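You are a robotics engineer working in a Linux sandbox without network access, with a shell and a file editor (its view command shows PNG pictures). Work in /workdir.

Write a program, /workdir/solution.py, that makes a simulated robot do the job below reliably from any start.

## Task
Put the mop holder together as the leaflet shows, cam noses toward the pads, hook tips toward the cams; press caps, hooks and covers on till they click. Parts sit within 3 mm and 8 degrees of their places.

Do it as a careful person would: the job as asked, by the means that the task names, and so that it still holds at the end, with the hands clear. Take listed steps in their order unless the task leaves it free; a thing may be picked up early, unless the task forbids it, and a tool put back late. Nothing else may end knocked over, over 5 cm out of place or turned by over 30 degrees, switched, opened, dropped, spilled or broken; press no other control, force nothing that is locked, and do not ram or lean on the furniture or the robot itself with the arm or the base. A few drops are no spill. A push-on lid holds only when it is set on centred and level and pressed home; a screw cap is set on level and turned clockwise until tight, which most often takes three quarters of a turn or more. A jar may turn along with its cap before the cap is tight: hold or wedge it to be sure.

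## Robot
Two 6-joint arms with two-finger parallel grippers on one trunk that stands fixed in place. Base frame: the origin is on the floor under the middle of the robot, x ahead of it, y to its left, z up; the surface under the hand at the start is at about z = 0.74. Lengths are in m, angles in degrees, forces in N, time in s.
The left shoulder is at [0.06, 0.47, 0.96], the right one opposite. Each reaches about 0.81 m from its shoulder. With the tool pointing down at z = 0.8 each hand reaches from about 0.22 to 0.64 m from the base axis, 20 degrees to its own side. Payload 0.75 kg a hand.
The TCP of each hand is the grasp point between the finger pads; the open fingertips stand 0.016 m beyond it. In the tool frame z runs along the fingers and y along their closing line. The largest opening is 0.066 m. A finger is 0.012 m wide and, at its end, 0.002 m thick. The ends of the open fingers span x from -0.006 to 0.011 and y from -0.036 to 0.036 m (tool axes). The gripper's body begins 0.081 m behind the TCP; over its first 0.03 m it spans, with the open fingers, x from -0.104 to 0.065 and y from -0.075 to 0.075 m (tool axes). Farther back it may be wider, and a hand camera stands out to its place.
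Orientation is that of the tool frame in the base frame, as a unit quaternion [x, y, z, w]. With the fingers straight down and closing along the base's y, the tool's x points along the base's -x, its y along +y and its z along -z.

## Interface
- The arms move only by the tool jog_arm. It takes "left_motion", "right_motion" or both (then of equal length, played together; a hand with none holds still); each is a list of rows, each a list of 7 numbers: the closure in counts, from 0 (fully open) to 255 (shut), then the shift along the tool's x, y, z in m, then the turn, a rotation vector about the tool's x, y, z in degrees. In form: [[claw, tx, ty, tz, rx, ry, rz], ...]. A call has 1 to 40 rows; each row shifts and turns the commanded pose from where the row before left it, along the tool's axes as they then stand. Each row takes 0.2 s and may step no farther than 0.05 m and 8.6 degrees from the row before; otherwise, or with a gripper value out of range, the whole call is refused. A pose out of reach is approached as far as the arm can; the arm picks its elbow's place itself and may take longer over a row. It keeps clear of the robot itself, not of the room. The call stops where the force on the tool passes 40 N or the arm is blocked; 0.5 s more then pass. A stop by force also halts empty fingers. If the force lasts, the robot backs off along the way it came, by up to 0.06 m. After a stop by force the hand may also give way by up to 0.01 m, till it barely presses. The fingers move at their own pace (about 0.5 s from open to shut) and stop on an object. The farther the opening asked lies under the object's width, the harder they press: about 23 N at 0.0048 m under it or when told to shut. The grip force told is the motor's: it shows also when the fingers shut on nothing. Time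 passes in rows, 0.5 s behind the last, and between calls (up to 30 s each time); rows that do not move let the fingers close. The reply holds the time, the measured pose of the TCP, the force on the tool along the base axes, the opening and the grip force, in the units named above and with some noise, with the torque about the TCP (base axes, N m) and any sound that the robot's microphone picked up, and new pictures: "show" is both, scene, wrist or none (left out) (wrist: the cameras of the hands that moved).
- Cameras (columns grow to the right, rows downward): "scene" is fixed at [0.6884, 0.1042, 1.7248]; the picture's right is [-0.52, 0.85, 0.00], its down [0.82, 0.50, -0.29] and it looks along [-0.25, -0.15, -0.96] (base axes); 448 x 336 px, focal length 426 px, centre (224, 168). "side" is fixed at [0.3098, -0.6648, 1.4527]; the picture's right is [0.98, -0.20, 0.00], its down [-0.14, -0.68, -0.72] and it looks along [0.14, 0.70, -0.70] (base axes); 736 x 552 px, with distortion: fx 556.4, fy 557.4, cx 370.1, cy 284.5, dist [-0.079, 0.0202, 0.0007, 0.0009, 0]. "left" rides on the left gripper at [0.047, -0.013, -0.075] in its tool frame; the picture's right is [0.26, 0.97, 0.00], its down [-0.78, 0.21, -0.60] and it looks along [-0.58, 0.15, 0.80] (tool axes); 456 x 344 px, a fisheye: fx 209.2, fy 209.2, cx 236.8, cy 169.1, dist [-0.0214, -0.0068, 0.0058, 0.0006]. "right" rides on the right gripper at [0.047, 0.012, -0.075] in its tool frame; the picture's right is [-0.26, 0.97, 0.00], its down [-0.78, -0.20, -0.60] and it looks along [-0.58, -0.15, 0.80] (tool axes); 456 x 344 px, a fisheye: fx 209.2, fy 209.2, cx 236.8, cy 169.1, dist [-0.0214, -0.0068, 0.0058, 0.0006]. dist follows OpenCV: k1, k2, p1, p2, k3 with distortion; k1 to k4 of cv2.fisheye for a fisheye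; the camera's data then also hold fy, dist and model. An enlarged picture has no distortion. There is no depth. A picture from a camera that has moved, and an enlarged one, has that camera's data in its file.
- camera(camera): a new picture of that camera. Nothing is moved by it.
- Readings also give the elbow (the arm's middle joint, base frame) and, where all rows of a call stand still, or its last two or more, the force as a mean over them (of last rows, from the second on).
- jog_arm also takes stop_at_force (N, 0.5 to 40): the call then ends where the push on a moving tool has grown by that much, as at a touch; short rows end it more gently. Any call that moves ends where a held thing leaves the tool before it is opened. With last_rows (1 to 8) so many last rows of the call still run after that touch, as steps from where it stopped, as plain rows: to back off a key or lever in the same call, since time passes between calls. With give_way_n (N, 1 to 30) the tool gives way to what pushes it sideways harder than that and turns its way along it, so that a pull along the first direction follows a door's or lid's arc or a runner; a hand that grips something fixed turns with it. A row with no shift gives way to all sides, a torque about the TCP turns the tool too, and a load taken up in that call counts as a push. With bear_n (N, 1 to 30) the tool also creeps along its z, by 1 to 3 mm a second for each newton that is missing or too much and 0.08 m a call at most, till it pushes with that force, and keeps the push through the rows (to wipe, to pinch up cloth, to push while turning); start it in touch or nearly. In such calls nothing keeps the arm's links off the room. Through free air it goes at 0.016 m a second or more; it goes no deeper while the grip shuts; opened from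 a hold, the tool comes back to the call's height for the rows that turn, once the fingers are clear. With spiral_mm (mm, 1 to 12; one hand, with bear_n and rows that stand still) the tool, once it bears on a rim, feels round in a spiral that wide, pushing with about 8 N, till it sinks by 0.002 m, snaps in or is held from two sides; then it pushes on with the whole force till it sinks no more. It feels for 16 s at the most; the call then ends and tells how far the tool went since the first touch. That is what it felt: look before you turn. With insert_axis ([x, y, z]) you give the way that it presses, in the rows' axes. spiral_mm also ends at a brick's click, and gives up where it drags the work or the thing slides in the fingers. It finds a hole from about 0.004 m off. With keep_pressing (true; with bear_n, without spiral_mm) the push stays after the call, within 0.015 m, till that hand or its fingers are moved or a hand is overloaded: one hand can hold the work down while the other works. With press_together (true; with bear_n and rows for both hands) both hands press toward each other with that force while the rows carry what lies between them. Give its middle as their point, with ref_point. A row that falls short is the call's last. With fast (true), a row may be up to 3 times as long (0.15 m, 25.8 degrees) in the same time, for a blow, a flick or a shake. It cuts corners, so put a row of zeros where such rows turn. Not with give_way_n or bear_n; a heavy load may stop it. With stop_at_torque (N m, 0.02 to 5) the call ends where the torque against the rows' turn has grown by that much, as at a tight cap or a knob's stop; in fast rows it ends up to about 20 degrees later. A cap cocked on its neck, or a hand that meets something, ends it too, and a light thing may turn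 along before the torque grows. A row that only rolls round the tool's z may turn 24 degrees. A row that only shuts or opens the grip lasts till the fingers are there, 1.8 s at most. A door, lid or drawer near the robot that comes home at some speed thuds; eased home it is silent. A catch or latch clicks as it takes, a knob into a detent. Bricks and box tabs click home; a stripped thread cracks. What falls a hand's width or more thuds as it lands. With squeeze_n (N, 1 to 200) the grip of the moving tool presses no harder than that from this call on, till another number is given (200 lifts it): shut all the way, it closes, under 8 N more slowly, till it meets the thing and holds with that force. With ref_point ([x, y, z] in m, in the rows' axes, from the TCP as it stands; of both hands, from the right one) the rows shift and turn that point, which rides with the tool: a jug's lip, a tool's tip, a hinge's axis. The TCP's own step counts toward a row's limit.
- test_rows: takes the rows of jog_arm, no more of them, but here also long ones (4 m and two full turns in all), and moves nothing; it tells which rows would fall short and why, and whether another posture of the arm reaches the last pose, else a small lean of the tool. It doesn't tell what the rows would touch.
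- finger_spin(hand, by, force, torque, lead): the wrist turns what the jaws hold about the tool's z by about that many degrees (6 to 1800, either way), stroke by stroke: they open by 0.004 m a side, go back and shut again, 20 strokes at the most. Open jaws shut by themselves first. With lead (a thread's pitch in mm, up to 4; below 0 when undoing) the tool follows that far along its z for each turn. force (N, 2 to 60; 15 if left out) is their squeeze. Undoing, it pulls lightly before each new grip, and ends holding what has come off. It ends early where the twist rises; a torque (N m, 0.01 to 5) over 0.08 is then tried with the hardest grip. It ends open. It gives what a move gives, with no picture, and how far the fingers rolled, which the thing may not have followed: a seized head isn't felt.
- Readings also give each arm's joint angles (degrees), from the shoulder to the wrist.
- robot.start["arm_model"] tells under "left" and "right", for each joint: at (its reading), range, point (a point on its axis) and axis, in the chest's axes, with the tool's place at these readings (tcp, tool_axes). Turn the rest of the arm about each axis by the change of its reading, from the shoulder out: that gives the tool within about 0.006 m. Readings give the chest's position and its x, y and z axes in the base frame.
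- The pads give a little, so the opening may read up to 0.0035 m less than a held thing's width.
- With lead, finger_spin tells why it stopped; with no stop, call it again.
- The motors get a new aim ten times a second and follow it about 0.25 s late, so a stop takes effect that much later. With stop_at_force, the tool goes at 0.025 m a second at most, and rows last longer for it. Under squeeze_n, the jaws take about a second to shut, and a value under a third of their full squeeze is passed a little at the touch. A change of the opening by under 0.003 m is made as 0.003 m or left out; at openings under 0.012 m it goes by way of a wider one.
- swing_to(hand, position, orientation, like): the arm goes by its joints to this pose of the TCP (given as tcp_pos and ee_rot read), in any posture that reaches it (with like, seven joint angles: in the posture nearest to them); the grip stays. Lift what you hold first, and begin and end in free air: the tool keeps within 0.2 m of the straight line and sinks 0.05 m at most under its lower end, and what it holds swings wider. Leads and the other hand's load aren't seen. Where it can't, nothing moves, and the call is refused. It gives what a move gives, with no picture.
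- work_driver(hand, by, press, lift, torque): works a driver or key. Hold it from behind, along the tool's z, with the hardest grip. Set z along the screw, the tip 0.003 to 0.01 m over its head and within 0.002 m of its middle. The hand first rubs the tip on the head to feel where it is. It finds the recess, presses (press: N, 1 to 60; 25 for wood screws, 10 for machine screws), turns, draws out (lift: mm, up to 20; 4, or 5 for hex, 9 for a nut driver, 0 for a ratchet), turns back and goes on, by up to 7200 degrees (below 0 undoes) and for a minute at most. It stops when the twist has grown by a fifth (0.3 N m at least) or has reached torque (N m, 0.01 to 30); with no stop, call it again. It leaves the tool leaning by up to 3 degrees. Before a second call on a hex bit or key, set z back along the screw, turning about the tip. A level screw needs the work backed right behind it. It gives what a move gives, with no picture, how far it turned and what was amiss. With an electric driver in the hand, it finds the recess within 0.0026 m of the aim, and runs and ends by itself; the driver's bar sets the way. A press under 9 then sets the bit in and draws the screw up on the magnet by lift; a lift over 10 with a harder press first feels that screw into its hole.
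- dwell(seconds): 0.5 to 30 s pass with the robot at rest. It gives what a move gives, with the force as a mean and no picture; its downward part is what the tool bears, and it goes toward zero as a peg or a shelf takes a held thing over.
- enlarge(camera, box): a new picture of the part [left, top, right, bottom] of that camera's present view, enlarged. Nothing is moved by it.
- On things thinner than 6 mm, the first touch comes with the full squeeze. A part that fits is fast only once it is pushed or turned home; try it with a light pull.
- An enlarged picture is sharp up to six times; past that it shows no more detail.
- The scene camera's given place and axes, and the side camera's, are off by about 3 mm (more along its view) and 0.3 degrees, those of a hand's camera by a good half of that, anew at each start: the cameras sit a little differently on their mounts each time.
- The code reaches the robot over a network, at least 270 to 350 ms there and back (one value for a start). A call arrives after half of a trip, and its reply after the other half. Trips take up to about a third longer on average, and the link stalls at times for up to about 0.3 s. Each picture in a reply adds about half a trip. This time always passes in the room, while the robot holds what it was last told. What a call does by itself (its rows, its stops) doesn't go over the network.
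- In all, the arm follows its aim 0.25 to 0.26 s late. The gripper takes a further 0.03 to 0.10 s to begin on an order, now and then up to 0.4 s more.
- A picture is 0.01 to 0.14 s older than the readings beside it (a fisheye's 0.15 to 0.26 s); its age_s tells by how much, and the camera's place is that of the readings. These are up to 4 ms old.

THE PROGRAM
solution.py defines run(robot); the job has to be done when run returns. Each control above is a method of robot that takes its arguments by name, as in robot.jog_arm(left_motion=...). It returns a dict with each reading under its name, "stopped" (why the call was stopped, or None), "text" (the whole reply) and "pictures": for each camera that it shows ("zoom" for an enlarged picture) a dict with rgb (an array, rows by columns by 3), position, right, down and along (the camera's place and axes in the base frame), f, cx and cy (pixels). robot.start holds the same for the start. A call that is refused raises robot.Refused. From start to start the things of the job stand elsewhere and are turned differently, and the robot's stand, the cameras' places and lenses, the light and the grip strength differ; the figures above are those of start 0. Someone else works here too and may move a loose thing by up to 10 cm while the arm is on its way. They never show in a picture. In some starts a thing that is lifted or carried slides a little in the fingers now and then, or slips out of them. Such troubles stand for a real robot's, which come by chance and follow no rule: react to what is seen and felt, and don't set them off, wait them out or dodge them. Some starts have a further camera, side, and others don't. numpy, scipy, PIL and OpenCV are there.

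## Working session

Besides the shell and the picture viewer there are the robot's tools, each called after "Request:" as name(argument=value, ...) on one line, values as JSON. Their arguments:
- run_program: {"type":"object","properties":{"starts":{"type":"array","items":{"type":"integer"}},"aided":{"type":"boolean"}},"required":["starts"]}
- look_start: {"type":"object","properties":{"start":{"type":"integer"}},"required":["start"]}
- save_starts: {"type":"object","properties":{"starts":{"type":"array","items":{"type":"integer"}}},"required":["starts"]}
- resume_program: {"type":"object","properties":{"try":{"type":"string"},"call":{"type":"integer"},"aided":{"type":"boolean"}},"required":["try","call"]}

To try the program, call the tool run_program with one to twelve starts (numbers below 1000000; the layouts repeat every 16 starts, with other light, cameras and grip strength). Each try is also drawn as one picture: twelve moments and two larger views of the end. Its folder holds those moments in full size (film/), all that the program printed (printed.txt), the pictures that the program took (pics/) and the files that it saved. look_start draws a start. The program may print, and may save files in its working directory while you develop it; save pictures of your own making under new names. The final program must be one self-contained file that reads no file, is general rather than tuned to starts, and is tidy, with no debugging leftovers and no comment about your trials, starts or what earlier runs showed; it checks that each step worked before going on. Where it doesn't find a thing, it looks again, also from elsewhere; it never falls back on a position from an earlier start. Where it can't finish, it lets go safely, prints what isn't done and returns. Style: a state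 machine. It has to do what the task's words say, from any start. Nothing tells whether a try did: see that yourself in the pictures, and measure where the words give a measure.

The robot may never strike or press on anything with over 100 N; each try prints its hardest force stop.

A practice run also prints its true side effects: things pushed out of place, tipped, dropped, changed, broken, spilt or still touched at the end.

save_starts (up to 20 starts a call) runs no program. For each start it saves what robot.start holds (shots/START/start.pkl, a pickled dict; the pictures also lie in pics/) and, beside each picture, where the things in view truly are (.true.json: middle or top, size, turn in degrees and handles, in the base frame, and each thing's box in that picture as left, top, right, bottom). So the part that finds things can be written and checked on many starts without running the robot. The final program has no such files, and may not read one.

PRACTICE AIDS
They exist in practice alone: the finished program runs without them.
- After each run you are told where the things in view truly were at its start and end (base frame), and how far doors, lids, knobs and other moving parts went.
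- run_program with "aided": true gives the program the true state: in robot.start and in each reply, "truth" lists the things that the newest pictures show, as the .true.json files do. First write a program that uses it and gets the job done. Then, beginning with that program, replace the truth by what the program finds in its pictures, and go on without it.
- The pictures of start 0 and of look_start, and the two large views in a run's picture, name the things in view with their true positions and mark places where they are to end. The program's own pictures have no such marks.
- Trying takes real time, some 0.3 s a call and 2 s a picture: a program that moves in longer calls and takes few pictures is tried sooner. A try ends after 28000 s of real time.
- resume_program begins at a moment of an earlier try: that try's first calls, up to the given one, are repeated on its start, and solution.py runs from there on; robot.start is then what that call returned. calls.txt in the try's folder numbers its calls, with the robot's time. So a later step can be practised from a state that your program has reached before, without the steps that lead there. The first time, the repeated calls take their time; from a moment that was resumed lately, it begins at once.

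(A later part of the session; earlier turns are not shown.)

```bash
cd /workdir && cat dev/s80_job.py | sed -n 380,735p
```

```text
        """Locates each hand and its camera by the rail, and takes stock of the parts."""
        for arm, way in reversed(self.arms_in_turn()):
            middle = self.work.at(way * 120, 0, 0)[:3, 3]
            self.go_to_lookout(arm, way * 130, -140, 300)
            arm.set_gap(25 * MM)
            fix_mount(arm, arm.look(apply(arm.hand, PINCH), 80))
            for x, y, height in RAIL_LOOKOUTS:
                self.go_to_lookout(arm, way * x, y, height)
                scene = self.look_at(middle)
                if scene.located:
                    break
            else:
                return None
            balance_white(arm, scene.view, self.work.rail)
            self.go_to_lookout(arm, way * 130, -30, 110)
            self.look_at(middle)
            for x, y, height in LOOKOUTS:
                self.work.observe(self.look_from(arm, way * x, y, height))
        return self.choose

    def refind_rail(self):
        """The rail wasn't seen in its place: looks from elsewhere, and follows it if it has been moved."""
        self.seat.setbacks += 1
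        A = adjoint(self.work.bench)
        for arm in self.arms:   # a small shift of the board comes to the same as one of the arms' bases
            arm.calibration.loosen(base=A @ spread((5, 5, 0), (0, 0, 0.8)) @ A.T)
        arms = self.arms_in_turn()[:1 if self.has_part() else 2]
        for (arm, way), (x, *rest) in itertools.product(arms, POINTING_LOOKOUTS):
            self.go_to_lookout(arm, way * x, *rest)
            if self.look_at(self.work.at(way * x, 0, 0)[:3, 3]).located or self.follow_rail():
                self.rail_checked = True
                return self.replan(to_seat=True) if self.has_part() else self.inspect
        return None

    def search(self):
        """Looks for lost parts from ever more places."""
        self.seat.setbacks += 1
        for lookouts in (LOOKOUTS, FURTHER_LOOKOUTS):
            for (arm, way), (x, y, height) in itertools.product(self.arms_in_turn(), lookouts):
                if self.work.missing(KINDS if lookouts is LOOKOUTS else [self.seat.kind]):
                    scene = self.look_from(arm, way * x, y, height)
                    if (x, y, height) in RAIL_LOOKOUTS and self.doubts_rail(scene):
                        return self.refind_rail
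                    self.work.observe(scene)
        if self.work.missing([self.seat.kind]):
            self.seat.setbacks += 3
        return self.choose

    def choose(self):
        """Takes up the first step of the leaflet that isn't done, with the seat that is hardest to reach."""
        if any(seat.presses < MOST_PRESSES for seat in self.may_have_popped()):
            return self.seek_popped
        kinds = itertools.chain(*LEAFLET_STEPS[:self.steps_done + 1])
        seats = next(filter(None, ([seat for seat in self.work.seats_of(kind) if seat.pending] for kind in kinds)), [])
        if not seats:
            return self.next_step if self.inspected else self.inspect
        self.inspected = False
        if any(seat.setbacks > MOST_SETBACKS for seat in seats):
            return None
        for self.seat in (seat for seat in seats if seat.filled):
            return self.press if self.seat.kind.clicks else self.verify
        for seat, part in itertools.product(seats, self.work.loose):
            if seat.holds_turned(part) and seat.nudges < MOST_NUDGES:
                self.seat, self.part = seat, part
                return self.nudge
        if any(self.gets_cut_off(part) and self.plan_aside(part) for part in self.work.loose):
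            return self.approach
        terrains, options = functools.lru_cache(None)(self.work.terrain), []
        for seat in seats:
            plans = [(Planner(self.arms, terrains(part), seat.kind, seat.T).from_table(part.T), part, seat)
                     for part in self.work.parts_for(seat)]
            options += sorted((option for option in plans if option[0]), key=lambda option: option[0].cost)[:1]
        if not options:
            self.seat = seats[0]
            return self.make_room
        self.plan, self.part, self.seat = max(options, key=lambda option: (option[2] is self.seat, option[0].cost))
        return self.approach

    def next_step(self):
        self.steps_done += 1
        return self.choose if self.steps_done < len(LEAFLET_STEPS) else None

    def seek_popped(self):
        """Only its click tells which part has come undone, so they are pressed in turn, the nearest first."""
        self.seat = min(self.may_have_popped(),
                        key=lambda seat: (seat.presses, np.linalg.norm((seat.T - self.arm.hand)[:2, 3])))
        self.inspected = False
        return self.press

    def make_room(self):
        """No part can be taken for the seat: sets one aside, or another that crowds it, or else looks anew."""
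        work, seat = self.work, self.seat
        wanted = work.parts_for(seat)
        seat.setbacks += 1
        for self.part in [] if work.is_capped(seat) else wanted:
            self.plan = self.planner(seat, self.part).makeshift(self.part.T)
            if self.plan:
                return self.approach
        for part, other in itertools.product(wanted, work.loose):
            if other not in wanted and np.linalg.norm(part.centre - other.centre) < 70 * MM:
                if np.isfinite(self.planner(seat, part, other).pickup_cost(part.T)) and self.plan_aside(other):
                    return self.approach
        work.loose = [part for part in work.loose if part not in wanted]
        return self.search

    def approach(self):
        """Hovers over the part and looks whether it lies as it was thought to."""
        arm, before = self.use(self.plan.arm), self.part
        self.travel(shifted(before.T @ self.plan.grasp, HOVER * UP))
        scene = self.look_at(before.centre, 80)
        if before is self.seat.askew and not scene.lacks(before.kind, before.T):
            self.seat.askew = None
            return self.grasp
        self.work.loose.remove(before)
        near = [part for part in self.work.observe(scene) if part.is_near(before) and part in self.work.loose]
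        if not near:
            arm.failures.append(before.T @ self.plan.grasp)
            return self.search if self.work.missing([before.kind]) else self.choose
        self.part = near[0]
        alike = self.part.T @ pose(rot("z", before.kind.turns))
        changes = sizes(to_twist(inv(before.T) @ alike)) / (MM, DEG)
        self.part.T = alike[changes[:, 1].argmin()]
        trace('hover', seen=self.part, scene=scene, change=to_twist(inv(before.T) @ self.part.T), fixed=scene.located)
        hand = self.part.T @ self.plan.grasp
        if not scene.located:   # then a seeming change of the part's level is an error of the hand's
            hand = shifted(hand, (before.centre - self.part.centre) * UP)
        has_room = self.work.terrain(self.part).openings(arm.side, hand, self.plan.span)
        if has_room and np.all(changes[changes[:, 1].argmin()] < (10, 12)):
            return self.grasp
        self.seat.setbacks += 1
        return self.choose

    def grasp(self):
        arm, part, plan = self.arm, self.part, self.plan
        target = part.T @ plan.grasp
        arm.set_gap(self.work.terrain(part).widest_gap(arm.side, target, plan.span))
        stages = descent(apply(part.T, part.kind.shape.points)[:, 2].max() - apply(target, PINCH)[2] + 10 * MM, 4)
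        arm.poise(target, PINCH, stages)
        arm.ease(target, PINCH, stages)
        trace('at', error=to_twist(inv(target) @ arm.hand))
        if np.linalg.norm(apply(arm.hand, PINCH) - apply(target, PINCH)) < 4 * MM:
            arm.set_gap(0)
            trace('grip', gap=arm.gap, width=plan.width)
            if -5.5 * MM < arm.gap - plan.width < 3.5 * MM:
                self.work.loose.remove(part)
                self.held, self.misses = inv(plan.grasp), 0
                in_place = self.seat.guides(part.T) and self.seat.straightenings < MOST_STRAIGHTENINGS
                return self.straighten if in_place or self.work.is_capped(self.seat) else self.lift
        arm.failures.append(target)
        return self.recover

    def straighten(self):
        """Sets a part right that has entered its seat already. Drawing it out could lift the rail with it."""
        arm, seat, start = self.arm, self.seat, self.part.T
        clicks, gap, held, points = arm.clicks, arm.gap, inv(arm.hand) @ start, seat.kind.shape.points
        seat.straightenings += 1
        goal = self.turn_within_reach()
        high_side = (apply(start, points) - apply(goal, points))[:, 2].max()
        for share in (1, 0.8, 0, 0):
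            wanted = shifted(goal, share * max(high_side - 2 * MM, 0) * UP)
            arm.line_to(wanted @ inv(held), pivot=held[:3, 3])
            if arm.gap < gap - 3 * MM or np.linalg.norm((arm.hand @ held - wanted)[:2, 3]) > 7 * MM:
                arm.failures.append(start @ self.plan.grasp)
                break
        seat.sure = seat.kind.clicks and arm.clicks > clicks
        return self.release

    def lift(self):
        self.arm.rise(22 * MM)
        if not self.has_part():
            return self.recover
        self.measure_held(self.look_at_held())
        return self.carry

    def carry(self):
        above = (self.part.kind.entry * self.plan.final + 20) * MM
        self.travel(shifted(self.plan.goal, above * UP) @ inv(self.held))
        return self.check_hold

    def check_hold(self):
        """Over the goal: is the part still in the fingers, and so that it can go there?"""
        arm, plan = self.arm, self.plan
        if not self.has_part():
            return self.recover
        scene, cam = self.look_at_held(), self.work.cam_under.get(self.seat)
        seen = self.measure_held(scene)
        if not plan.final:
            return self.set_down
        if self.doubts_rail(scene):
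            return self.refind_rail
        if cam and scene.lacks(CAM, cam.T):
            cam.filled = False
            return self.replan(to_seat=False)
        if not seen or self.misses >= MOST_MISSES or self.seat.setbacks > MOST_SETBACKS:
            arm.failures.append(plan.goal @ plan.grasp)
            return self.replan(to_seat=False)
        hand = shifted(plan.goal, 1.5 * MM * UP) @ inv(self.held)
        if self.work.terrain().openings(arm.side, hand, plan.span) and within_limits(arm.calibration.joints(hand), -2):
            return self.insert
        return self.replan(to_seat=True)

    def set_down(self):
        arm, kind, goal = self.arm, self.part.kind, self.plan.goal
        target, centre = shifted(goal, -MM * UP) @ inv(self.held), apply(self.held, kind.shape.centre)
        arm.poise(target, centre, descent(10 * MM, 3))
        arm.ease(target, centre, descent(10 * MM, 3))
        trace('down', error=to_twist(inv(goal) @ arm.hand @ self.held))
        self.let_go()
        self.part.T = goal
        self.work.loose.append(self.part)
        return self.choose

    def insert(self):
        """Eases the part onto its seat and pushes it down. Where it catches, it is lifted for another go."""
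        arm, kind, goal = self.arm, self.part.kind, self.plan.goal
        aside = rot("z", 120 * self.misses)[:, 0] * 0.6 * MM * (self.misses > 1)
        guided = goal @ pose(p=kind.guided * MM * UP + aside)
        stages, clicks = descent(max(kind.entry - kind.guided + 7, 16) * MM, 7), arm.clicks
        arm.poise(guided @ inv(self.held), self.held[:3, 3], stages)
        self.measure_held(self.look_at_held())
        arm.ease(guided @ inv(self.held), self.held[:3, 3], stages)
        trace('in', error=to_twist(inv(guided) @ arm.hand @ self.held))
        height = (arm.hand @ self.held)[2, 3] - goal[2, 3]
        if height < (kind.guided + 3.5) * MM:
            height = arm.push_down(self.held[:3, 3], height, kind.push)
        self.seat.sure = kind.clicks and arm.clicks > clicks
        if height < 4 * MM or self.seat.sure:
            return self.release
        self.misses += 1
        trace('MISS')
        arm.rise((kind.entry + 18) * MM - height)
        return self.check_hold

    def release(self):
        self.let_go()
        self.seat.filled = True
        return self.verify

    def verify(self):
        """Looks whether the part sits right; at a pad from aside, since its edge doesn't show a tilt."""
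        seat = self.seat
        if seat.kind is PAD:
            x = apply(inv(self.work.bench), seat.T[:3, 3])[0] / MM
            arm, way = next((arm, way) for arm, way in self.arms_in_turn() if way * x > -100)
            self.go_to_lookout(arm, x + way * 85, 40, 22, 95)
        else:
            self.arm.set_gap(MAX_GAP)
        scene = self.look_at(apply(seat.T, seat.kind.shape.centre))
        if self.doubts_rail(scene):
            return self.refind_rail
        self.work.review(seat, scene)
        seat.sure |= seat.kind is PAD and seat.filled
        return self.choose

    def press(self):
        """Presses a part that is on its seat with the shut fingers till it clicks."""
        seat = self.seat
        top = apply(seat.T, seat.kind.shape.points[:, 2].max() * UP)
        planned = plan_press(self.arms, self.work.terrain(), top)
        if not planned:
            seat.presses = MOST_PRESSES
            return self.choose
        arm, target = self.use(planned[0]), shifted(planned[1], 2 * MM * UP)
        self.travel(shifted(target, 25 * MM * UP))
        if self.doubts_rail(self.look_at(top)):
            return self.refind_rail
        arm.set_gap(0)
        clicks = arm.clicks
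        seat.presses += 1
        arm.poise(target, TIPS, descent(10 * MM, 4))
        arm.ease(target, TIPS, descent(10 * MM, 4))
        arm.push_down(TIPS, apply(arm.hand, TIPS)[2] - top[2], min(19 + 5 * seat.presses, HARDEST_PRESS))
        arm.rise(35 * MM)
        seat.sure |= arm.clicks > clicks
        self.rail_checked = False
        return self.verify

    def nudge(self):
        """Turns a cam back that has spun on its pin. A fingertip pushes its nose, led by the wrist alone."""
        work, seat, cam = self.work, self.seat, self.part
        turn, terrain = heading(inv(seat.T) @ cam.T), work.terrain(cam)
        plans = (plan_nudge(self.arms, terrain, seat.T @ pose(rot("z", turn)), np.clip(-turn, -most, most))
                 for most in (44, 24, 12))
        planned = next(filter(None, plans), None)
        seat.nudges += 1
        if not planned:
            seat.nudges = MOST_NUDGES
            return self.choose
        arm, start, point, spots = planned
        self.use(arm)
        self.travel(shifted(start, HOVER * UP))
        if self.doubts_rail(self.look_at(cam.centre)):
            return self.refind_rail
        arm.poise(start, point, descent(18 * MM, 6))
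        arm.ease(start, point, descent(18 * MM, 6))
        trace('at', at=(apply(inv(seat.T) @ arm.hand, point) - apply(inv(seat.T), spots[0])) * 1000)
        if np.linalg.norm(apply(arm.hand, point) - apply(start, point)) < 3 * MM:
            arm.stroke(point, spots)
        arm.rise(HOVER)
        work.loose.remove(cam)
        seat.filled, self.rail_checked = True, False
        return self.inspect

    def inspect(self):
        """Looks down on all that is on the rail, as before the leaflet's next step and at the end."""
        for arm, way in self.arms_in_turn():
            self.go_to_lookout(arm, way * 85, -20, 150)
            scene = self.look_at(apply(self.work.rail, np.array([way * 85, 0, 20]) * MM))
            if self.doubts_rail(scene):
                return self.refind_rail
            for seat in self.work.seats:
                if seat.filled and way * apply(inv(self.work.rail), seat.T[:3, 3])[0] > 0:
                    self.work.review(seat, scene)
        self.inspected = True
        return self.choose

    def recover(self):
        """After a stop, a missed grasp or a lost part: gets clear and looks how things stand."""
        arm = self.arm
        if self.seat is None:
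            return None
        if self.has_part():
            self.misses += 2
            return self.lift
        self.held = None
        arm.set_gap(arm.gap + 10 * MM)
        arm.line_to(shifted(arm.hand, HOVER * UP))
        arm.set_gap(MAX_GAP)
        scene = self.look_at(np.r_[arm.hand[:2, 3], self.work.bench[2, 3]], 103)
        if scene.faces(self.seat.T) and not scene.located:
            return self.refind_rail
        self.work.observe(scene)
        return self.search

    def finish(self):
        """Puts down what is still held, takes the hands clear and tells what isn't done."""
        with contextlib.suppress(Interrupted, self.robot.Refused):
            if self.has_part():
                self.replan(to_seat=False)
                self.carry()
                self.set_down()
        with contextlib.suppress(Interrupted, self.robot.Refused):
            self.use(None)
        if self.work is None:
            print("Not done: the rail wasn't found.")
            return
        for seat in self.work.seats:
            if not seat.done:
                fault = "hasn't clicked home" if seat.filled and seat.kind.clicks else "isn't in place"
                print(f"Not done: the {seat.kind.name} at {seat.T[:2, 3].round(3).tolist()} {fault}.")
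        if self.may_have_popped():
            print("Not done: a part was heard to pop off its catch and hasn't clicked home again.")


def run(robot):
    Assembly(robot).run()
```

```bash
cd /workdir && grep -n "revealed" runs/037_start326/trace.txt; awk '$1>=870' runs/037_start326/trace.txt | grep -v " stroke \| fix " | cut -c1-220 | tail -90
```

```text
774: 876 1352s     DROP revealed 
 938 1460s     at at=[0.5 -1.0 -1.9]
 953 1477s INSPECT 
 957 1482s     review kind=cam o0.83 s0.98 v0.66 misfit=[0.6 0.0 0.8 2.0] rival=0.01
 957 1482s       TRUE turn -2.0
 957 1482s     review kind=cam o0.86 s0.95 v0.50 misfit=[0.4 0.4 0.5 9.2] rival=-0.01
 957 1482s     BAD SEAT kind=cam
 957 1482s       TRUE turn -9.0
 963 1498s CHOOSE 
 963 1498s NUDGE 
 963 1498s     plan nudge turn=9.21 cost=0.23 arm=left point=[-4.1 -33.7 12.6] push=[-1.0 0.1 0.2] up=[-0.2 0.0 -1.0]
 972 1518s     ease err=[0.3 0.2 0.6 0.0 0.0 0.0]
 973 1519s     ease err=[2.0 -2.4 3.8 0.0 0.0 0.0]
 974 1520s     ease err=[0.4 -1.5 1.1 0.0 0.0 0.0]
 975 1522s     ease err=[0.3 -0.5 0.4 0.0 0.0 0.0]
 976 1523s     ease err=[0.8 0.4 -0.1 0.0 0.0 0.0]
 977 1524s     ease err=[0.6 0.1 0.8 0.0 0.0 0.0]
 978 1525s     at at=[-0.3 -0.4 -1.8]
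 987 1535s INSPECT 
 991 1539s     review kind=cam o0.84 s0.98 v0.64 misfit=[0.6 0.0 0.7 2.2] rival=0.00
 991 1539s       TRUE turn -2.0
 991 1539s     review kind=cam o0.82 s0.97 v0.42 misfit=[0.4 0.4 0.4 3.1] rival=-0.00
 991 1539s       TRUE turn 3.0
 997 1555s CHOOSE 
 997 1555s NUDGE 
 997 1555s     plan nudge turn=6.77 cost=0.34 arm=right point=[-4.1 -33.5 12.7] push=[-1.0 0.1 0.2] up=[-0.2 0.3 -0.9]
1003 1564s     ease err=[-1.0 -0.2 -0.5 0.0 0.0 0.0]
1004 1565s     ease err=[0.0 -0.0 -0.9 0.0 0.0 0.0]
1005 1566s     ease err=[0.6 1.2 0.5 0.0 0.0 0.0]
1006 1567s     ease err=[-0.2 0.2 -0.2 0.0 0.0 0.0]
1007 1568s     ease err=[-0.3 -0.8 0.2 0.0 0.0 0.0]
1008 1569s     ease err=[-0.4 0.6 -0.5 0.0 0.0 0.0]
1009 1570s     at at=[0.6 -0.2 -0.7]
1018 1580s INSPECT 
1021 1584s     review kind=cam o0.77 s0.87 v0.59 misfit=[0.3 0.2 0.4 2.6] rival=0.02
1021 1584s       TRUE turn 2.0
1027 1599s     review kind=cam o0.83 s1.00 v0.65 misfit=[0.5 0.0 0.7 2.2] rival=0.01
1027 1599s       TRUE turn -2.0
1027 1599s     review kind=cam o0.78 s0.97 v0.33 misfit=[0.5 0.6 0.3 2.5] rival=0.03
1027 1599s     BAD SEAT kind=cam
1027 1599s       TRUE turn 3.0
1027 1599s CHOOSE 
1027 1599s APPROACH cam at [-15.  17.  21.] -> -20 left c9.5 w39 tilt 15>15 q[ 45.  62.  43. -13.  64.  51.]
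1030 1604s     saw parts=[('cam', -14, 17, 21)]
1030 1604s CHOOSE 
1030 1604s INSPECT 
1033 1608s     review kind=cam o0.82 s1.00 v0.66 misfit=[0.4 0.0 0.7 2.1] rival=0.01
1033 1608s       TRUE turn -2.0
1033 1608s     review kind=cam o0.78 s0.94 v0.38 misfit=[0.5 0.5 0.4 2.8] rival=-0.02
1033 1608s       TRUE turn 3.0
1039 1624s     review kind=cam o0.79 s0.85 v0.56 misfit=[0.3 0.2 0.4 3.2] rival=0.03
1039 1624s       TRUE turn 2.0
1039 1624s CHOOSE 
1039 1624s NEXT_STEP 
1039 1624s     DROP away angle=88.78 x=-120.00
1039 1624s NUDGE 
1039 1624s     plan nudge turn=44.00 cost=0.03 arm=left point=[-4.2 -33.2 10.3] push=[-0.4 0.9 0.0] up=[0.1 0.0 -1.0]
1048 1644s     ease err=[-0.1 1.2 -0.9 0.0 0.0 0.0]
1049 1646s     ease err=[0.8 1.1 -0.6 0.0 0.0 0.0]
1050 1647s     ease err=[0.6 1.1 0.4 0.0 0.0 0.0]
1051 1648s     ease err=[-0.6 -0.1 -0.6 0.0 0.0 0.0]
1052 1649s     ease err=[0.2 -0.7 -0.1 0.0 0.0 0.0]
1053 1650s     ease err=[-0.3 -0.5 -0.1 0.0 0.0 0.0]
1054 1651s     at at=[0.6 0.1 -0.2]
1071 1670s INSPECT 
1074 1673s     review kind=cam o0.80 s0.96 v0.64 misfit=[0.6 0.4 0.5 45.1] rival=0.46
1074 1673s     BAD SEAT kind=cam
1074 1673s       TRUE turn -45.8
1074 1673s     review kind=cam o0.80 s0.91 v0.35 misfit=[0.5 0.5 0.3 3.0] rival=0.03
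1074 1673s       TRUE turn 3.0
1080 1689s     review kind=cam o0.76 s0.87 v0.59 misfit=[0.4 0.3 0.3 2.7] rival=0.03
1080 1689s       TRUE turn 2.0
1080 1689s CHOOSE 
1080 1689s NUDGE 
1080 1689s     plan nudge turn=44.00 cost=0.08 arm=left point=[-3.7 -33.0 10.2] push=[-0.2 1.0 0.0] up=[0.1 0.0 -1.0]
1089 1710s     ease err=[-0.0 0.1 -0.6 0.0 0.0 0.0]
1090 1710s     ease err=[-0.3 0.5 0.1 0.0 0.0 0.0]
1091 1712s     ease err=[0.2 0.1 0.1 0.0 0.0 0.0]
1092 1713s     ease err=[0.5 0.3 0.1 0.0 0.0 0.0]
1093 1714s     ease err=[0.8 0.1 0.3 0.0 0.0 0.0]
1094 1715s     ease err=[-0.4 0.8 0.0 0.0 0.0 0.0]
1095 1716s     at at=[0.0 0.4 0.1]
1112 1735s INSPECT 
1115 1738s     review kind=cam o0.76 s0.88 v0.57 misfit=[0.6 0.1 0.7 1.0] rival=0.01
1115 1738s       TRUE turn -1.8
1115 1738s     review kind=cam o0.79 s0.94 v0.29 misfit=[0.6 0.4 0.5 2.9] rival=0.04
1115 1738s     BAD SEAT kind=cam
1115 1738s       TRUE turn 3.0
1121 1754s     review kind=cam o0.78 s0.87 v0.58 misfit=[0.4 0.3 0.4 2.9] rival=-0.01
1121 1754s       TRUE turn 2.0
1121 1754s CHOOSE 
```

```bash
cd /workdir && python3 dev/n4.py 037_start322 v | tail -60; ls runs/037_start322; cat runs/037_start322/printed.txt | tail -5
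```

```text
/workdir/runs/037_start322
away angle=18.54 x=-120.00
  890 19 c1 l pt[7.4 32.9 15.5] push[0.7 -0.6 0.5] at=[0.6 0.4 -6.1] end[1.0 0.7 -1.8] -> 6 2 1
  923 -6 c9 l pt[8.3 -33.9 8.8] push[0.9 0.0 -0.4] at=[-0.2 -1.0 1.1] end[0.5 1.8 1.8] -> 2 2 2
away angle=-27.82 x=-20.00
  956 -28 c1 r pt[-5.5 -33.8 8.5] push[-0.7 0.7 0.0] at=[0.9 1.0 5.1] end[0.4 -0.2 -1.4] -> 2 2 -2
away angle=16.89 x=80.00
  990 17 c0 r pt[-4.4 -33.7 11.6] push[-1.0 0.1 0.1] at=[0.3 -0.4 -2.0] end[0.6 -0.7 -2.7] -> -3 2 -2
revealed 20 -30 14
  1035 -18 c8 l pt[-7.5 34.3 2.7] push[-0.8 -0.4 -0.4] at=[-0.4 -0.7 3.3] end[-3.7 -0.9 -0.7] -> 13
  1068 -12 c7 l pt[-7.5 34.3 2.7] push[-0.8 -0.4 -0.4] at=[-1.0 0.3 2.6] end[0.5 -2.4 0.6] -> -12
  1103 12 c1 l pt[-3.4 -33.0 15.5] push[-0.8 0.3 0.5] at=[-1.1 0.1 -4.3] end[-0.0 -0.1 -0.0] -> 2
  1137 28 c1 r pt[-3.8 -33.5 14.1] push[-0.9 0.0 0.4] at=[0.7 -0.1 -2.4] end[-0.4 -0.9 -0.6] -> 2 -2
  1172 -14 c0 r pt[-7.8 -34.4 1.2] push[-0.6 0.8 -0.1] at=[0.0 -0.0 1.4] end[-0.2 -0.1 -0.1] -> 1 2 -2
away angle=-75.72 x=-120.00
  1205 -44 c9 l pt[10.4 -34.8 -2.3] push[0.5 0.8 -0.3] at=[-1.5 0.2 7.1] end[1.4 1.5 -1.2] -> 30 -2 1
  1244 -28 c2 l pt[-6.2 -34.0 6.0] push[-0.8 0.6 -0.1] at=[-0.6 -0.1 4.4] end[-0.1 2.8 -2.2] -> -7 -3 1
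  1283 7 c1 l pt[7.7 31.8 13.7] push[0.1 -0.9 0.5] at=[-0.1 -0.2 -3.4] end[1.2 0.3 1.2] -> -0 -3 1
away angle=35.21 x=-20.00
  1316 35 c1 r pt[-3.7 -33.1 14.6] push[-0.8 0.4 0.4] at=[-0.1 -0.5 -8.2] end[2.8 1.1 0.2] -> 1 -0 7
away angle=89.51 x=80.00
  1351 44 c0 r pt[-4.4 -33.5 11.9] push[-0.9 0.3 0.1] at=[-0.4 -0.3 -6.8] end[-0.0 0.2 -1.9] -> -47 -0 7
  1393 44 c0 r pt[-4.1 -34.1 12.6] push[-1.0 0.0 0.2] at=[0.1 -0.7 -4.8] end[0.9 -0.2 -2.3] -> -1 -0 7
  1435 -5 c10 r pt[11.2 -35.2 -6.3] push[0.5 0.7 -0.5] at=[0.9 -0.5 4.1] end[1.0 0.7 -0.4] -> -0 -4
revealed -76 31 88
  1477 44 c14 l pt[-3.9 35.3 13.6] push[-0.7 0.7 0.2] at=[0.3 -0.4 -4.5] end[1.2 -1.7 -2.0] ->
  !1512 2341s REFIND_RAIL  -35
  1525 33 c2 l pt[7.7 33.0 14.6] push[0.9 -0.3 0.4] at=[1.3 1.5 -0.6] -35
  1552 33 c2 l pt[-3.4 -33.0 15.5] push[-0.8 0.3 0.5] at=[0.9 -0.8 -6.6] end[-0.1 0.3 -8.0] -> -1
  1592 -24 c5 r pt[-5.5 -33.8 8.5] push[-0.6 0.8 -0.0] at=[0.9 1.0 5.9] end[-0.4 2.0 -2.2] -> -1 9
  1626 -7 c1 r pt[9.0 33.6 9.7] push[0.4 -0.9 0.0] at=[0.1 0.0 3.1] end[1.0 0.5 -5.1] -> -1 -1
  1659 -44 c6 r pt[8.1 -33.7 9.7] push[0.8 0.6 -0.3] at=[-0.2 0.6 0.0] end[0.1 0.6 -3.2] -> 43 -1 -1
  1700 -41 c0 r pt[8.6 33.9 6.0] push[0.8 -0.6 -0.1] at=[-0.5 -1.0 4.8] end[-0.2 0.5 -0.5] -> 2 -1 -1
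reviews 71 turn err rms 1.3 max 6.8 min o,s,v [0.65 0.81 0.47] max misfit [0.9 0.8 0.9] rival when straight 0.06
[[ 0.8   0.94  0.59  0.5   0.2   0.4   2.1   0.01  6.9 ]
 [ 0.65  0.86  0.47  0.7   0.2   0.8   1.1   0.06 -1.4 ]
 [ 0.8   0.91  0.63  0.2   0.4   0.2  24.3   0.04 31.1 ]]
calls.txt
film
film.png
log.pkl
pics
printed.txt
solution.py
trace.txt
```

```bash
cd /workdir && cat dev/s70_seeing.py
```

```text
# ---------------------------------------------------------------------------
# Finding the rail and the parts in pictures
# ---------------------------------------------------------------------------

def spot_rail(view):
    """A rough pose of the rail: the grey bar with wood all round it."""
    cell = 4 * MM
    x, y = np.meshgrid(np.arange(0.05, 1.0, cell), np.arange(-0.7, 0.7, cell))
    ground = np.dstack([x, y, np.full_like(x, BOARD_LEVEL + 8 * MM)])
    pixels = view.project(ground)
    rgb = sample(view.smooth, pixels)
    warmth = tint(rgb) @ (0, 1, -1)
    lit = view.shows(pixels) & (rgb.mean(-1) > 0.4 * np.percentile(rgb.mean(-1), 85))
    greyness = (np.clip((0.1 - warmth) / 0.06, -1, 1) * lit).astype(np.float32)
    offsets = np.dstack(np.meshgrid(*[np.arange(-60, 61) * cell] * 2))
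    found = []
    for yaw in range(-180, 0, 3):
        outside = (np.abs(offsets @ rot("z", yaw)[:2, :2]) - RAIL.points[:, :2].max(0)).max(-1)
        bar, ring = outside < -2 * MM, (outside > 6 * MM) & (outside < 36 * MM)
        score = cv2.filter2D(greyness, -1, bar / bar.sum() - ring / ring.sum(), borderType=cv2.BORDER_CONSTANT)
        found.append((score.max(), pose(rot("z", yaw), ground.reshape(-1, 3)[score.argmax()] - 8 * MM * UP)))
    score, T = max(found, key=lambda pair: pair[0])
    return T if score > 0.7 else None


def measure_rail(view, rough, covariance, hand=(), fitted=()):
    """The rail's pose, either way round, or None where its edges aren't there. fitted: parts in its frame."""
    fits = [fit_shape(view, RAIL, T, covariance, hand, [(BENCH, T), *((shape, T @ at) for shape, at in fitted)], 6000)
            for T in (rough, rough @ pose(rot("z", 180)))]
    fit = max(fits, key=lambda fit: fit.count)
    return fit.T if fit.support > 0.6 and fit.count > 100 else None


def locate_rail(robot, camera, covariance):
    """The rail's level pose by a camera at rest: spotted in its whole view, measured in an enlarged one."""
    view = View(robot.camera(camera=camera)["pictures"][camera])
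    rough = spot_rail(view)
    if rough is None:
        return None
    box = view.box(view.project(rough[:3, 3]), np.ptp(view.project(apply(rough, RAIL.points)), axis=0) / 2 + 12)
    T = measure_rail(View(robot.enlarge(camera=camera, box=box)["pictures"]["zoom"]), rough, covariance)
    return None if T is None else pose(rot("z", heading(T)), T[:3, 3])


def within_brackets(view, rail):
    """Whether the view shows the board's dark brackets at the corners of a rail that has this pose."""
    tops = view.project(apply(rail, np.array([[bracket.centre * (1, 1, 2) for bracket in make_brackets()]])))
    level = view.smooth.mean(-1)
    dark = sample(level, tops)[view.shows(tops)] < 0.7 * np.percentile(level, 75)
    return len(dark) >= 4 and dark.mean() > 0.7


def fix_hand(arm, view, rail, resting, held=()):
    """Corrects the arm's calibration, and the view's pose, if the view shows the rail about where it should."""
    A = adjoint(inv(rail) @ arm.hand)
    doubt = A @ (arm.calibration.doubt(arm.joints) + spread(0.8, 0.3)) @ A.T
    trials = 5000 if np.trace(doubt[3:, 3:]) > DEG ** 2 else 900
    fit = fit_shape(view, RAIL, rail, doubt, [*arm.bodies(), *held], resting, trials)
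    offset = to_twist(inv(rail) @ fit.T)
    if fit.support < 0.6 or fit.count < 40 or offset @ np.linalg.solve(doubt, offset) > 28:
        return False
    information = fit.information + 0.05 * np.linalg.inv(doubt)
    apparent = fit.T @ from_twist(np.linalg.solve(information, fit.pull))
    covariance = np.linalg.inv(A.T @ information @ A) * (1 + fit.count / 60) + spread(0.1, 0.05)
    arm.calibration.learn(arm.joints, rail @ inv(apparent) @ arm.hand, covariance)
    view.T = arm.hand @ arm.mount
    return True


def fix_mount(arm, view):
    """Corrects where the camera sits on the hand by where the view, in shades of grey, shows the fingers."""
    view.T, view.smooth = arm.mount, np.dstack([view.smooth.mean(-1)] * 3)
    backdrop = Shape(block(GREY, 4000, 4000, 300, 310)), np.eye(4)
    fit = fit_shape(view, finger_shape(arm.gap), np.eye(4), spread(2.5, 0.1), [backdrop], trials=6000)
    if fit.support > 0.6:
        arm.mount = inv(fit.T) @ arm.mount
        arm.calibration.values[18:] += to_twist(fit.T)


def balance_white(arm, view, rail):
    """Sets the gains of the hand's camera so that the rail looks grey."""
    pixels = np.dstack(np.meshgrid(*[np.arange(4, size - 4, 4) for size in view.size]))
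    owner = cast([(RAIL, rail), *arm.bodies()], view.T[:3, 3], view.rays(pixels.reshape(-1, 2)))[2]
    gains = GREY / np.median(sample(view.smooth, pixels).reshape(-1, 3)[owner == 0], 0)
    arm.white = arm.white * gains / gains.mean()


def grown(mask, pixels):
    disc = cv2.getStructuringElement(cv2.MORPH_ELLIPSE, (2 * int(pixels) + 1,) * 2)
    return cv2.dilate(mask.astype(np.uint8), disc) > 0


def colour_masks(view):
    _, red, blue = np.moveaxis(tint(view.smooth), -1, 0)
    level = view.smooth.mean(-1)
    yellowish = blue < -0.06 - 0.2 * red
    masks = {CAM: (red > 0.155) & yellowish,
             COVER: (red > 0.1) & (red + blue > 0.075) & ~yellowish,
             CAP: (red < -0.05) & (red + blue < -0.15),
             HOOK: (blue > 0.03) & (blue - red > 0.08)}
    masks[PAD] = (level < 0.52 * np.percentile(level, 75)) & (red - blue < 0.115) & ~np.any(list(masks.values()), 0)
    return masks


@dataclass(eq=False)
class Sighting:
    kind: Kind
    T: np.ndarray
    overlap: float   # of its outline with its colour
    support: float   # of its edges
    shown: float     # share of it that isn't hidden
    information: np.ndarray   # of a twist in its own frame

    @property
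    def merit(self):
        return self.overlap + 0.5 * self.support + 0.25 * self.shown

    @property
    def sound(self):
        return self.overlap > 0.66 and self.support > 0.45 and self.shown > 0.35

    @property
    def centre(self):
        return apply(self.T, self.kind.shape.centre)

    def weighed_against(self, expected, covariance):
        """The likeliest pose, given an expected one, and the chi square of their difference."""
        twist = to_twist(inv(expected) @ self.T)
        doubt = covariance + about(self.kind, self.T, spread(0.4, 0.7))
        surprise = np.linalg.solve(np.eye(6) + self.information @ doubt, self.information @ twist)
        return expected @ from_twist(covariance @ surprise), twist @ surprise

    def is_near(self, other):
        return self.kind is other.kind and np.linalg.norm(self.centre - other.centre) < 20 * MM

    def is_shade_of(self, other):
        """Whether this is only another part's dark side, taken for a pad."""
        return self.kind is PAD and other.kind is not PAD and np.linalg.norm(self.centre - other.centre) < 12 * MM


LEANS = Rotation.from_rotvec([(a * DEG, b * DEG, 0) for a, b in itertools.product(range(-40, 41, 5), repeat=2)
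                              if np.hypot(a, b) <= 40]).as_matrix()


class Scene:
    """One picture, with what is known to be in it: the rail, the bench and the hand."""

    def __init__(self, view, rail, bench, hand, located):
        self.view, self.bench, self.level = view, bench, bench[2, 3]
        self.located = located   # whether the camera's pose was measured in this very picture
        self.fixed = [(RAIL, rail), (BENCH, bench), (FLOOR, np.eye(4)), *hand]
        self.masks = colour_masks(view)
        coarse = np.dstack(np.meshgrid(*[np.linspace(1, size - 2, size // 3) for size in view.size]))
        _, colour, owner = cast(self.fixed, view.T[:3, 3], view.rays(coarse.reshape(-1, 2)))
        dark = (np.isin(owner, (-1, 2)) | (colour.max(1) < 60)).astype(np.uint8).reshape(coarse.shape[:2])
        self.dark_anyway = grown(cv2.resize(dark, tuple(view.size), interpolation=cv2.INTER_NEAREST), 6)

    def evidence(self, kind):
        """For each pixel: 1 for the kind's colour, 0 where something may hide it, else -1."""
        own = self.masks[kind] & ~self.dark_anyway if kind is PAD else self.masks[kind]
        return np.where(own, 1, np.where(np.any(list(self.masks.values()), 0), 0, -1)).astype(np.float32)

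    def silhouette(self, shape, T, corner, size, scale=1.0):
        canvas = np.zeros(tuple(size[::-1]), np.float32)
        for solid in shape.solids:
            pixels = (self.view.project(apply(T, solid.points)) - corner) * scale
            cv2.fillConvexPoly(canvas, cv2.convexHull(np.rint(pixels * 8).astype(np.int32)), 1.0, shift=3)
        return canvas

    def examine(self, kind, guess, covariance, others=(), evidence=None, trials=900):
        """Fits a part from a guess and rates the outcome."""
        view = self.view
        evidence = self.evidence(kind) if evidence is None else evidence
        fit = fit_shape(view, kind.shape, guess, covariance, [*self.fixed, *others], trials=trials)
        outline = view.project(apply(fit.T, kind.shape.points))
        step = max(1.0, np.sqrt(np.prod(np.ptp(outline, axis=0))) / 30)
        rim = 5 * MM * view.scale_at(fit.T[:3, 3])
        grid = np.dstack(np.meshgrid(*map(np.arange, outline.min(0) - rim, outline.max(0) + rim, (step, step))))
        rays, eye, part = view.rays(grid.reshape(-1, 2)), view.T[:3, 3], (kind.shape, fit.T)
        whole, visible = (cast(bodies, eye, rays)[2].reshape(grid.shape[:2]) == 0
                          for bodies in ([part], [part, *self.fixed]))
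        seen = sample(evidence, grid) * view.shows(grid, 0)
        right, wrong = np.sum(seen[visible] > 0.3), np.sum(seen[visible] < -0.3)
        stray = np.sum(seen[grown(whole, rim / step) & ~whole] > 0.3)
        vagueness = (0.16 if kind is PAD else 0.08) * MM   # of the edges as a whole
        redundancy = 1 + fit.count * (vagueness * view.scale_at(fit.T[:3, 3])) ** 2
        return Sighting(kind, fit.T, right / max(right + wrong + stray, 1), fit.support,
                        (right + wrong) / max(whole.sum(), 1), fit.information / redundancy)

    def ground_levels(self, points):
        eye = points.mean(0) + 5 * UP
        rays = unit(points - eye)
        levels = eye[2] + cast(self.fixed[:2], eye, rays)[0] * rays[:, 2]
        return np.clip(levels, self.level - 9 * MM, self.level + 18 * MM)

    def unrest(self, sighting):
        """A handicap for a pose in which a part would float, sink in or topple."""
        points = apply(sighting.T, surface_points(sighting.kind.shape, 3 * MM))
        heights = points[:, 2] - self.ground_levels(points)
        feet = (points - sighting.centre)[heights < heights.min() + 2.5 * MM, :2] / MM
        overhang = -cv2.pointPolygonTest(cv2.convexHull(feet.astype(np.float32)), (0, 0), True)
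        return min(0.025 * (max(abs(heights.min()) / MM - 2.5, 0) + max(overhang, 0)), 0.25)

    def settled(self, kind, turns, spot):
        """How a part over a spot comes to rest from each of these orientations: as low as the ground lets it."""
        reach = int(kind.shape.radius / MM) + 2
        offsets = np.dstack([*np.meshgrid(*[np.arange(-reach, reach + 1) * MM] * 2), np.zeros((2 * reach + 1,) * 2)])
        ground = self.ground_levels(spot + offsets.reshape(-1, 3)).reshape(offsets.shape[:2])
        ground = cv2.dilate(ground, np.ones((7, 7)))
        points = surface_points(kind.shape, 5 * MM) - kind.shape.centre
        for R in turns:
            x, y, z = np.moveaxis(LEANS @ R @ points.T, 1, 0)
            heights = (ground[(y / MM + reach + 0.5).astype(int), (x / MM + reach + 0.5).astype(int)] - z).max(1)
            yield LEANS[heights.argmin()] @ R, heights.min()

    def lying_guesses(self, kind, middle, evidence):
        """Ways to lie on the ground that explain the kind's colour round a pixel: (handicap, leans, pose)."""
        view = self.view
        cell, spot = 0.7 * MM, view.on_level(middle, self.level + 8 * MM)
        levels = self.ground_levels(np.vstack([spot, spot + (kind.shape.radius + 3 * MM) * unit(circle(1, 0))]))
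        scale = 1 / (cell * view.scale_at(view.on_level(middle, levels[0])))
        size = np.full(2, int(3.2 * kind.shape.radius / cell))
        searched = middle + (np.dstack(np.meshgrid(*[np.arange(2 * size[0])] * 2)) - size) / scale
        patch = np.maximum(sample(evidence, searched) * view.shows(searched, 0) - 0.1, -0.7)
        guesses = []
        for rest, leans in itertools.product(kind.rests, {False, np.ptp(levels) > 2 * MM}):
            turns = rot("z", range(0, 360 // (len(kind.turns) if abs(rest[2, 2]) > 0.9 else 1), 15)) @ rest
            own = apply(kind.lying(rest, spot, 0), kind.shape.centre)[2]
            ways = [(R, levels[0] + own) for R in turns]
            if leans:
                ways = self.settled(kind, turns, view.on_level(middle, levels.mean() + own))
            found, handicap = [], 0.05 * (rest is not kind.rests[0]) + 0.02 * leans
            for R, height in ways:
                T = pose(R, view.on_level(middle, height) - R @ kind.shape.centre)
                template = self.silhouette(kind.shape, T, middle - size / scale / 2, size, scale)
                _, score, _, at = cv2.minMaxLoc(cv2.matchTemplate(patch, template, cv2.TM_CCORR))
                centre = view.on_level(middle + (at - size / 2) / scale, height)
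                found.append((score * (1 - handicap), handicap, leans, pose(R, centre - R @ kind.shape.centre)))
            found.sort(key=lambda guess: -guess[0])
            turned_round = [guess for guess in found if np.trace(guess[3][:3, :3].T @ found[0][3][:3, :3]) < 0]
            guesses += found[:1] + turned_round[:1]
        best = max(guess[0] for guess in guesses)
        return [guess[1:] for guess in guesses if guess[0] > max(0, 0.7 * best)]

    def explain(self, kind, blob, evidence, expected, others):
        """The best account of a blob: a part where one is expected, or lying flat, or leaning."""
        view, tried = self.view, []
        for T, covariance in expected:
            outline = self.silhouette(kind.shape, T, 0, view.size)
            if outline[blob].sum() > 0.2 * max(min(outline.sum(), blob.sum()), 1):
                tried.append((self.examine(kind, T, covariance, others, evidence), -0.03))
        middle = np.argwhere(blob).mean(0)[::-1]
        for handicap, leans, T in self.lying_guesses(kind, middle, evidence):
            along_view = np.r_[view.rays(middle), 0, 0, 0] * (5 if leans else 2) * MM
            doubt = spread((2, 2, 0.5), (6, 6, 7) if leans else (0.6, 0.6, 7)) + np.outer(along_view, along_view)
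            sighting = self.examine(kind, T, about(kind, T, doubt), others, evidence, 400)
            tried.append((sighting, handicap + self.unrest(sighting)))
        if not tried:
            return None
        best = max(tried, key=lambda pair: pair[0].merit - pair[1])[0]
        if best.overlap > 0.5 and min(best.overlap, best.support) < 0.85:
            leaning = self.examine(kind, best.T, about(kind, best.T, spread(3, 15)), others, evidence, 3000)
            best = leaning if leaning.merit > best.merit + 0.08 else best
        if kind is PAD and self.shows_ribs_at_foot(best.T):
            reversed_pose = best.T @ pose(UPSIDE_DOWN, 2 * PAD.shape.centre)
            return self.examine(kind, reversed_pose, about(kind, reversed_pose, spread(1, 3)), others, evidence)
        return best

    def shows_ribs_at_foot(self, T):
        """Whether a pad that was fitted at this pose is the other way up: its ribs belong near its top."""
        eye = unit(apply(inv(T), self.view.T[:3, 3]) - PAD.shape.centre)
        y, z = np.meshgrid(np.arange(-40, 40) / 16 * RIB_PITCH, np.add.outer((18.5, 2.3), np.arange(20) * 0.4))
        pixels = self.view.project(apply(T, np.dstack([np.full_like(y, 6 * np.sign(eye[0])), y, z]) * MM))
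        if abs(eye[0]) < 0.3 or sample(self.masks[PAD].astype(np.float32), pixels).mean() < 0.99:
            return False
        strips = sample(self.view.smooth, pixels).reshape(2, 5, 4, -1, 3).mean((2, 4))
        waves = np.exp(2j * np.pi * np.outer(y[0], (1, 2, 3)) / RIB_PITCH) * np.hanning(len(y[0]))[:, None]
        near_top, near_foot = np.abs((strips - strips.mean(-1, keepdims=True)) @ waves).sum((1, 2))
        return near_foot > 1.3 * near_top

    def faces(self, T):
        return angle_between(T[:3, 3] - self.view.T[:3, 3], self.view.rays(self.view.size / 2)) < 45

    def lacks(self, kind, T):
        """Whether the picture shows clearly that there is no part at this pose."""
        if not self.faces(T):
            return False
        inside = self.evidence(kind)[self.silhouette(kind.shape, T, 0, self.view.size) > 0]
        enough = (12 * MM * self.view.scale_at(T[:3, 3])) ** 2
        return np.sum(inside < 0) > max(enough, 3 * np.sum(inside >= 0))

    def find(self, kind, expected=(), others=()):
        """Sightings of a kind's parts, but for the others. expected: (pose, covariance) pairs worth a try."""
        view, evidence, sightings = self.view, self.evidence(kind), []
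        for shape, T in others:
            if shape is kind.shape and self.faces(T):
                known = grown(self.silhouette(shape, T, 0, view.size), 3 * MM * view.scale_at(T[:3, 3]))
                evidence[known & (evidence > 0)] = 0
        unexplained = cv2.morphologyEx((evidence > 0).astype(np.uint8), cv2.MORPH_OPEN, np.ones((3, 3)))
        for _ in range(16):
            count, labels, stats, middles = cv2.connectedComponentsWithStats(unexplained)
            spots = view.on_level(middles, self.level + 8 * MM)
            areas = stats[:, cv2.CC_STAT_AREA] / np.array([view.scale_at(spot) for spot in spots]) ** 2
            wanted = on_bench(self.bench, spots) & (areas > (11 * MM) ** 2) & (np.arange(count) > 0)
            if not wanted.any():
                break
            blob = labels == np.argmax(areas * wanted)
            best = self.explain(kind, blob, evidence, expected, others)
            if best and best.sound and on_bench(self.bench, best.centre):
                sightings.append(best)
                covered = grown(self.silhouette(kind.shape, best.T, 0, view.size), 2)
                evidence[covered & (evidence > 0)] = 0
                blob = covered if (covered & blob).any() else blob
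            unexplained[blob] = 0
        return sightings


def about(kind, T, covariance):
    """A covariance about a part's centre along the base's axes, as one of its own twist."""
    A = adjoint(pose(T[:3, :3].T, kind.shape.centre))
    return A @ covariance @ A.T


def on_bench(bench, points):
    """Whether points are over the board or the strip of table round it."""
    local = apply(inv(bench), points)[..., :2]
    return np.all((local > BOARD_LOW - 42 * MM) & (local < BOARD_HIGH + (40 * MM, 15 * MM)), -1)
```

```bash
cd /workdir && awk '$1>=1470 && $1<=1600' runs/037_start322/trace.txt | cut -c1-200
```

```text
1471 2277s       fix cha=[0.3 -0.2 -0.1 0.0 0.1 0.0]
1471 2277s     review kind=cam o0.74 s0.97 v0.52 misfit=[0.4 0.8 0.5 76.0] rival=0.63
1471 2277s     BAD SEAT kind=cam
1471 2277s       TRUE turn -75.9
1471 2277s     review kind=cam o0.80 s0.91 v0.63 misfit=[0.2 0.4 0.2 24.3] rival=0.04
1471 2277s     BAD SEAT kind=cam
1471 2277s       TRUE turn 31.1
1477 2293s       fix cha=[-0.1 -0.4 -0.2 -0.1 -0.0 0.0]
1477 2293s     review kind=cam o0.68 s0.81 v0.47 misfit=[0.6 0.1 0.7 88.1] rival=0.49
1477 2293s     BAD SEAT kind=cam
1477 2293s       TRUE turn 88.1
1477 2293s CHOOSE 
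1477 2293s NUDGE 
1477 2293s     plan nudge turn=44.00 cost=14.33 arm=left point=[-3.9 35.3 13.6] push=[-0.7 0.7 0.2] up=[-0.3 0.0 -1.0]
1483 2309s       fix cha=[-0.3 0.7 0.3 0.0 0.0 0.0]
1486 2313s     ease err=[-0.5 0.4 -1.6 0.0 0.0 0.0]
1487 2314s     ease err=[0.5 -1.2 -0.1 0.0 0.0 0.0]
1488 2315s     ease err=[1.4 0.1 0.4 0.0 0.0 0.0]
1489 2316s     ease err=[0.4 0.4 0.7 0.0 0.0 0.0]
1490 2317s     ease err=[0.1 -0.1 -0.5 0.0 0.0 0.0]
1491 2318s     ease err=[0.3 -0.5 -0.2 0.0 0.0 0.0]
1492 2319s     at at=[0.3 -0.4 -4.5]
1493 2320s     stroke at=[0.4 0.3 -5.2] force=[-11.1 8.9 1.6]
1494 2321s     stroke at=[-0.5 1.4 -5.2] force=[-7.4 7.1 2.5]
1495 2322s     stroke at=[2.5 -0.4 -4.2] force=[-2.1 2.0 1.7]
1496 2323s     stroke at=[-0.4 -0.4 -5.2] force=[-6.9 5.5 1.4]
1497 2324s     stroke at=[-0.8 0.5 -4.8] force=[-11.9 9.9 2.5]
1498 2325s     stroke at=[2.2 -0.3 -4.0] force=[-1.4 1.5 2.7]
1499 2326s     stroke at=[-1.5 -0.4 -5.2] force=[-11.6 9.2 1.6]
1500 2327s     stroke at=[-1.1 1.1 -4.7] force=[-7.2 6.0 2.7]
1501 2328s     stroke at=[1.2 -0.3 -3.8] force=[-4.7 2.4 2.4]
1502 2329s     stroke at=[-0.2 -0.2 -3.8] force=[-5.4 4.2 2.5]
1503 2330s     stroke at=[-0.2 0.1 -3.2] force=[-8.0 6.0 2.6]
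1504 2331s     stroke at=[1.0 0.8 -2.0] force=[-0.1 0.2 2.4]
1505 2332s     stroke at=[1.2 -1.7 -2.0] force=[2.6 -1.7 1.1]
1506 2333s     stroke at=[-3.2 5.5 -2.4]
1508 2337s INSPECT 
1512 2341s REFIND_RAIL 
1516 2346s       fix cha=[-6.0 2.6 2.6 0.4 0.2 0.8]
1516 2346s INSPECT 
1519 2350s       fix cha=[1.8 1.1 1.4 0.4 -0.3 -0.0]
1519 2350s     review kind=cam o0.80 s0.95 v0.52 misfit=[0.3 0.0 0.3 33.3] rival=-0.01
1519 2350s     BAD SEAT kind=cam
1519 2350s       TRUE turn -34.9
1525 2365s       fix cha=[-2.8 0.5 2.0 0.4 0.0 1.0]
1525 2365s CHOOSE 
1525 2365s NUDGE 
1525 2365s     plan nudge turn=33.26 cost=2.09 arm=left point=[7.7 33.0 14.6] push=[0.9 -0.3 0.4] up=[0.4 -0.2 -0.9]
1531 2381s       fix cha=[-2.6 0.9 2.9 -0.8 -0.0 -0.0]
1534 2385s     ease err=[0.5 -0.5 0.5 0.0 0.0 0.0]
1535 2386s     ease err=[-0.1 -0.3 0.1 0.0 0.0 0.0]
1536 2387s     ease err=[0.1 0.8 0.3 0.0 0.0 0.0]
1537 2388s     ease err=[0.8 0.2 0.1 0.0 0.0 0.0]
1538 2389s     ease err=[-0.5 1.1 -1.6 0.0 0.0 0.0]
1539 2390s     ease err=[-1.2 1.1 -2.5 0.0 0.0 0.0]
1540 2391s     at at=[1.3 1.5 -0.6]
1542 2395s INSPECT 
1546 2403s       fix cha=[-0.6 -0.6 -1.7 0.5 0.0 0.1]
1546 2403s     review kind=cam o0.81 s0.93 v0.55 misfit=[0.2 0.2 0.3 33.0] rival=-0.02
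1546 2403s     BAD SEAT kind=cam
1546 2403s       TRUE turn -34.9
1552 2418s       fix cha=[-0.0 0.6 0.1 0.2 0.0 0.0]
1552 2418s CHOOSE 
1552 2418s NUDGE 
1552 2418s     plan nudge turn=32.99 cost=2.17 arm=left point=[-3.4 -33.0 15.5] push=[-0.8 0.3 0.5] up=[-0.5 0.2 -0.9]
1558 2434s       fix cha=[3.2 -2.1 1.1 -0.1 0.3 0.1]
1561 2438s     ease err=[0.6 1.5 1.7 0.0 0.0 0.0]
1562 2439s     ease err=[0.3 0.8 -0.4 0.0 0.0 0.0]
1563 2440s     ease err=[-0.4 -0.1 0.7 0.0 0.0 0.0]
1564 2441s     ease err=[-0.6 -0.5 0.6 0.0 0.0 0.0]
1565 2442s     ease err=[-0.0 0.2 -0.6 0.0 0.0 0.0]
1566 2444s     ease err=[0.2 -0.2 0.6 0.0 0.0 0.0]
1567 2445s     at at=[0.9 -0.8 -6.6]
1568 2446s     stroke at=[0.6 0.5 -6.1] force=[-10.4 9.9 2.6]
1569 2447s     stroke at=[-0.1 0.6 -5.8] force=[-9.5 10.3 1.6]
1570 2448s     stroke at=[2.2 -2.6 -5.1] force=[2.4 -2.6 1.9]
1571 2449s     stroke at=[-1.1 0.4 -5.3] force=[-6.6 8.2 2.1]
1572 2450s     stroke at=[-0.6 0.8 -6.1] force=[1.0 -1.9 2.6]
1573 2451s     stroke at=[-1.9 1.4 -9.5] force=[-8.5 9.0 2.5]
1574 2452s     stroke at=[-3.1 1.5 -14.3] force=[5.6 -6.0 0.9]
1575 2453s     stroke at=[-1.2 1.1 -13.1] force=[11.4 -11.8 -4.2]
1576 2454s     stroke at=[0.1 -1.3 -11.3] force=[11.3 -12.6 -4.4]
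1577 2455s     stroke at=[-0.3 0.5 -10.5] force=[8.6 -10.0 -4.2]
1578 2456s     stroke at=[0.3 1.0 -8.9] force=[12.7 -15.0 -4.6]
1579 2457s     stroke at=[-0.4 0.3 -8.4] force=[6.6 -7.2 -4.8]
1580 2458s     stroke at=[-0.1 0.3 -8.0] force=[-1.1 1.3 -3.9]
1581 2459s     stroke at=[-2.9 0.1 1.4]
1583 2463s INSPECT 
1586 2466s       fix cha=[-0.7 1.2 -1.2 -0.4 -0.2 -0.1]
1586 2466s     review kind=cam o0.81 s0.95 v0.54 misfit=[0.5 0.6 0.8 1.1] rival=-0.01
1586 2466s       TRUE turn -0.9
1592 2482s       fix cha=[0.1 0.2 0.2 0.1 0.1 -0.1]
1592 2482s CHOOSE 
1592 2482s NUDGE 
1592 2482s     plan nudge turn=-24.26 cost=4.58 arm=right point=[-5.5 -33.8 8.5] push=[-0.6 0.8 -0.0] up=[-0.2 -0.2 -1.0]
1595 2490s       fix cha=[-0.2 1.2 0.6 -0.3 0.6 -0.1]
1598 2494s     ease err=[-0.4 -0.7 -3.1 0.0 0.0 0.0]
1599 2495s     ease err=[0.1 1.6 2.8 0.0 0.0 0.0]
1600 2496s     ease err=[-0.2 0.6 0.7 0.0 0.0 0.0]
```

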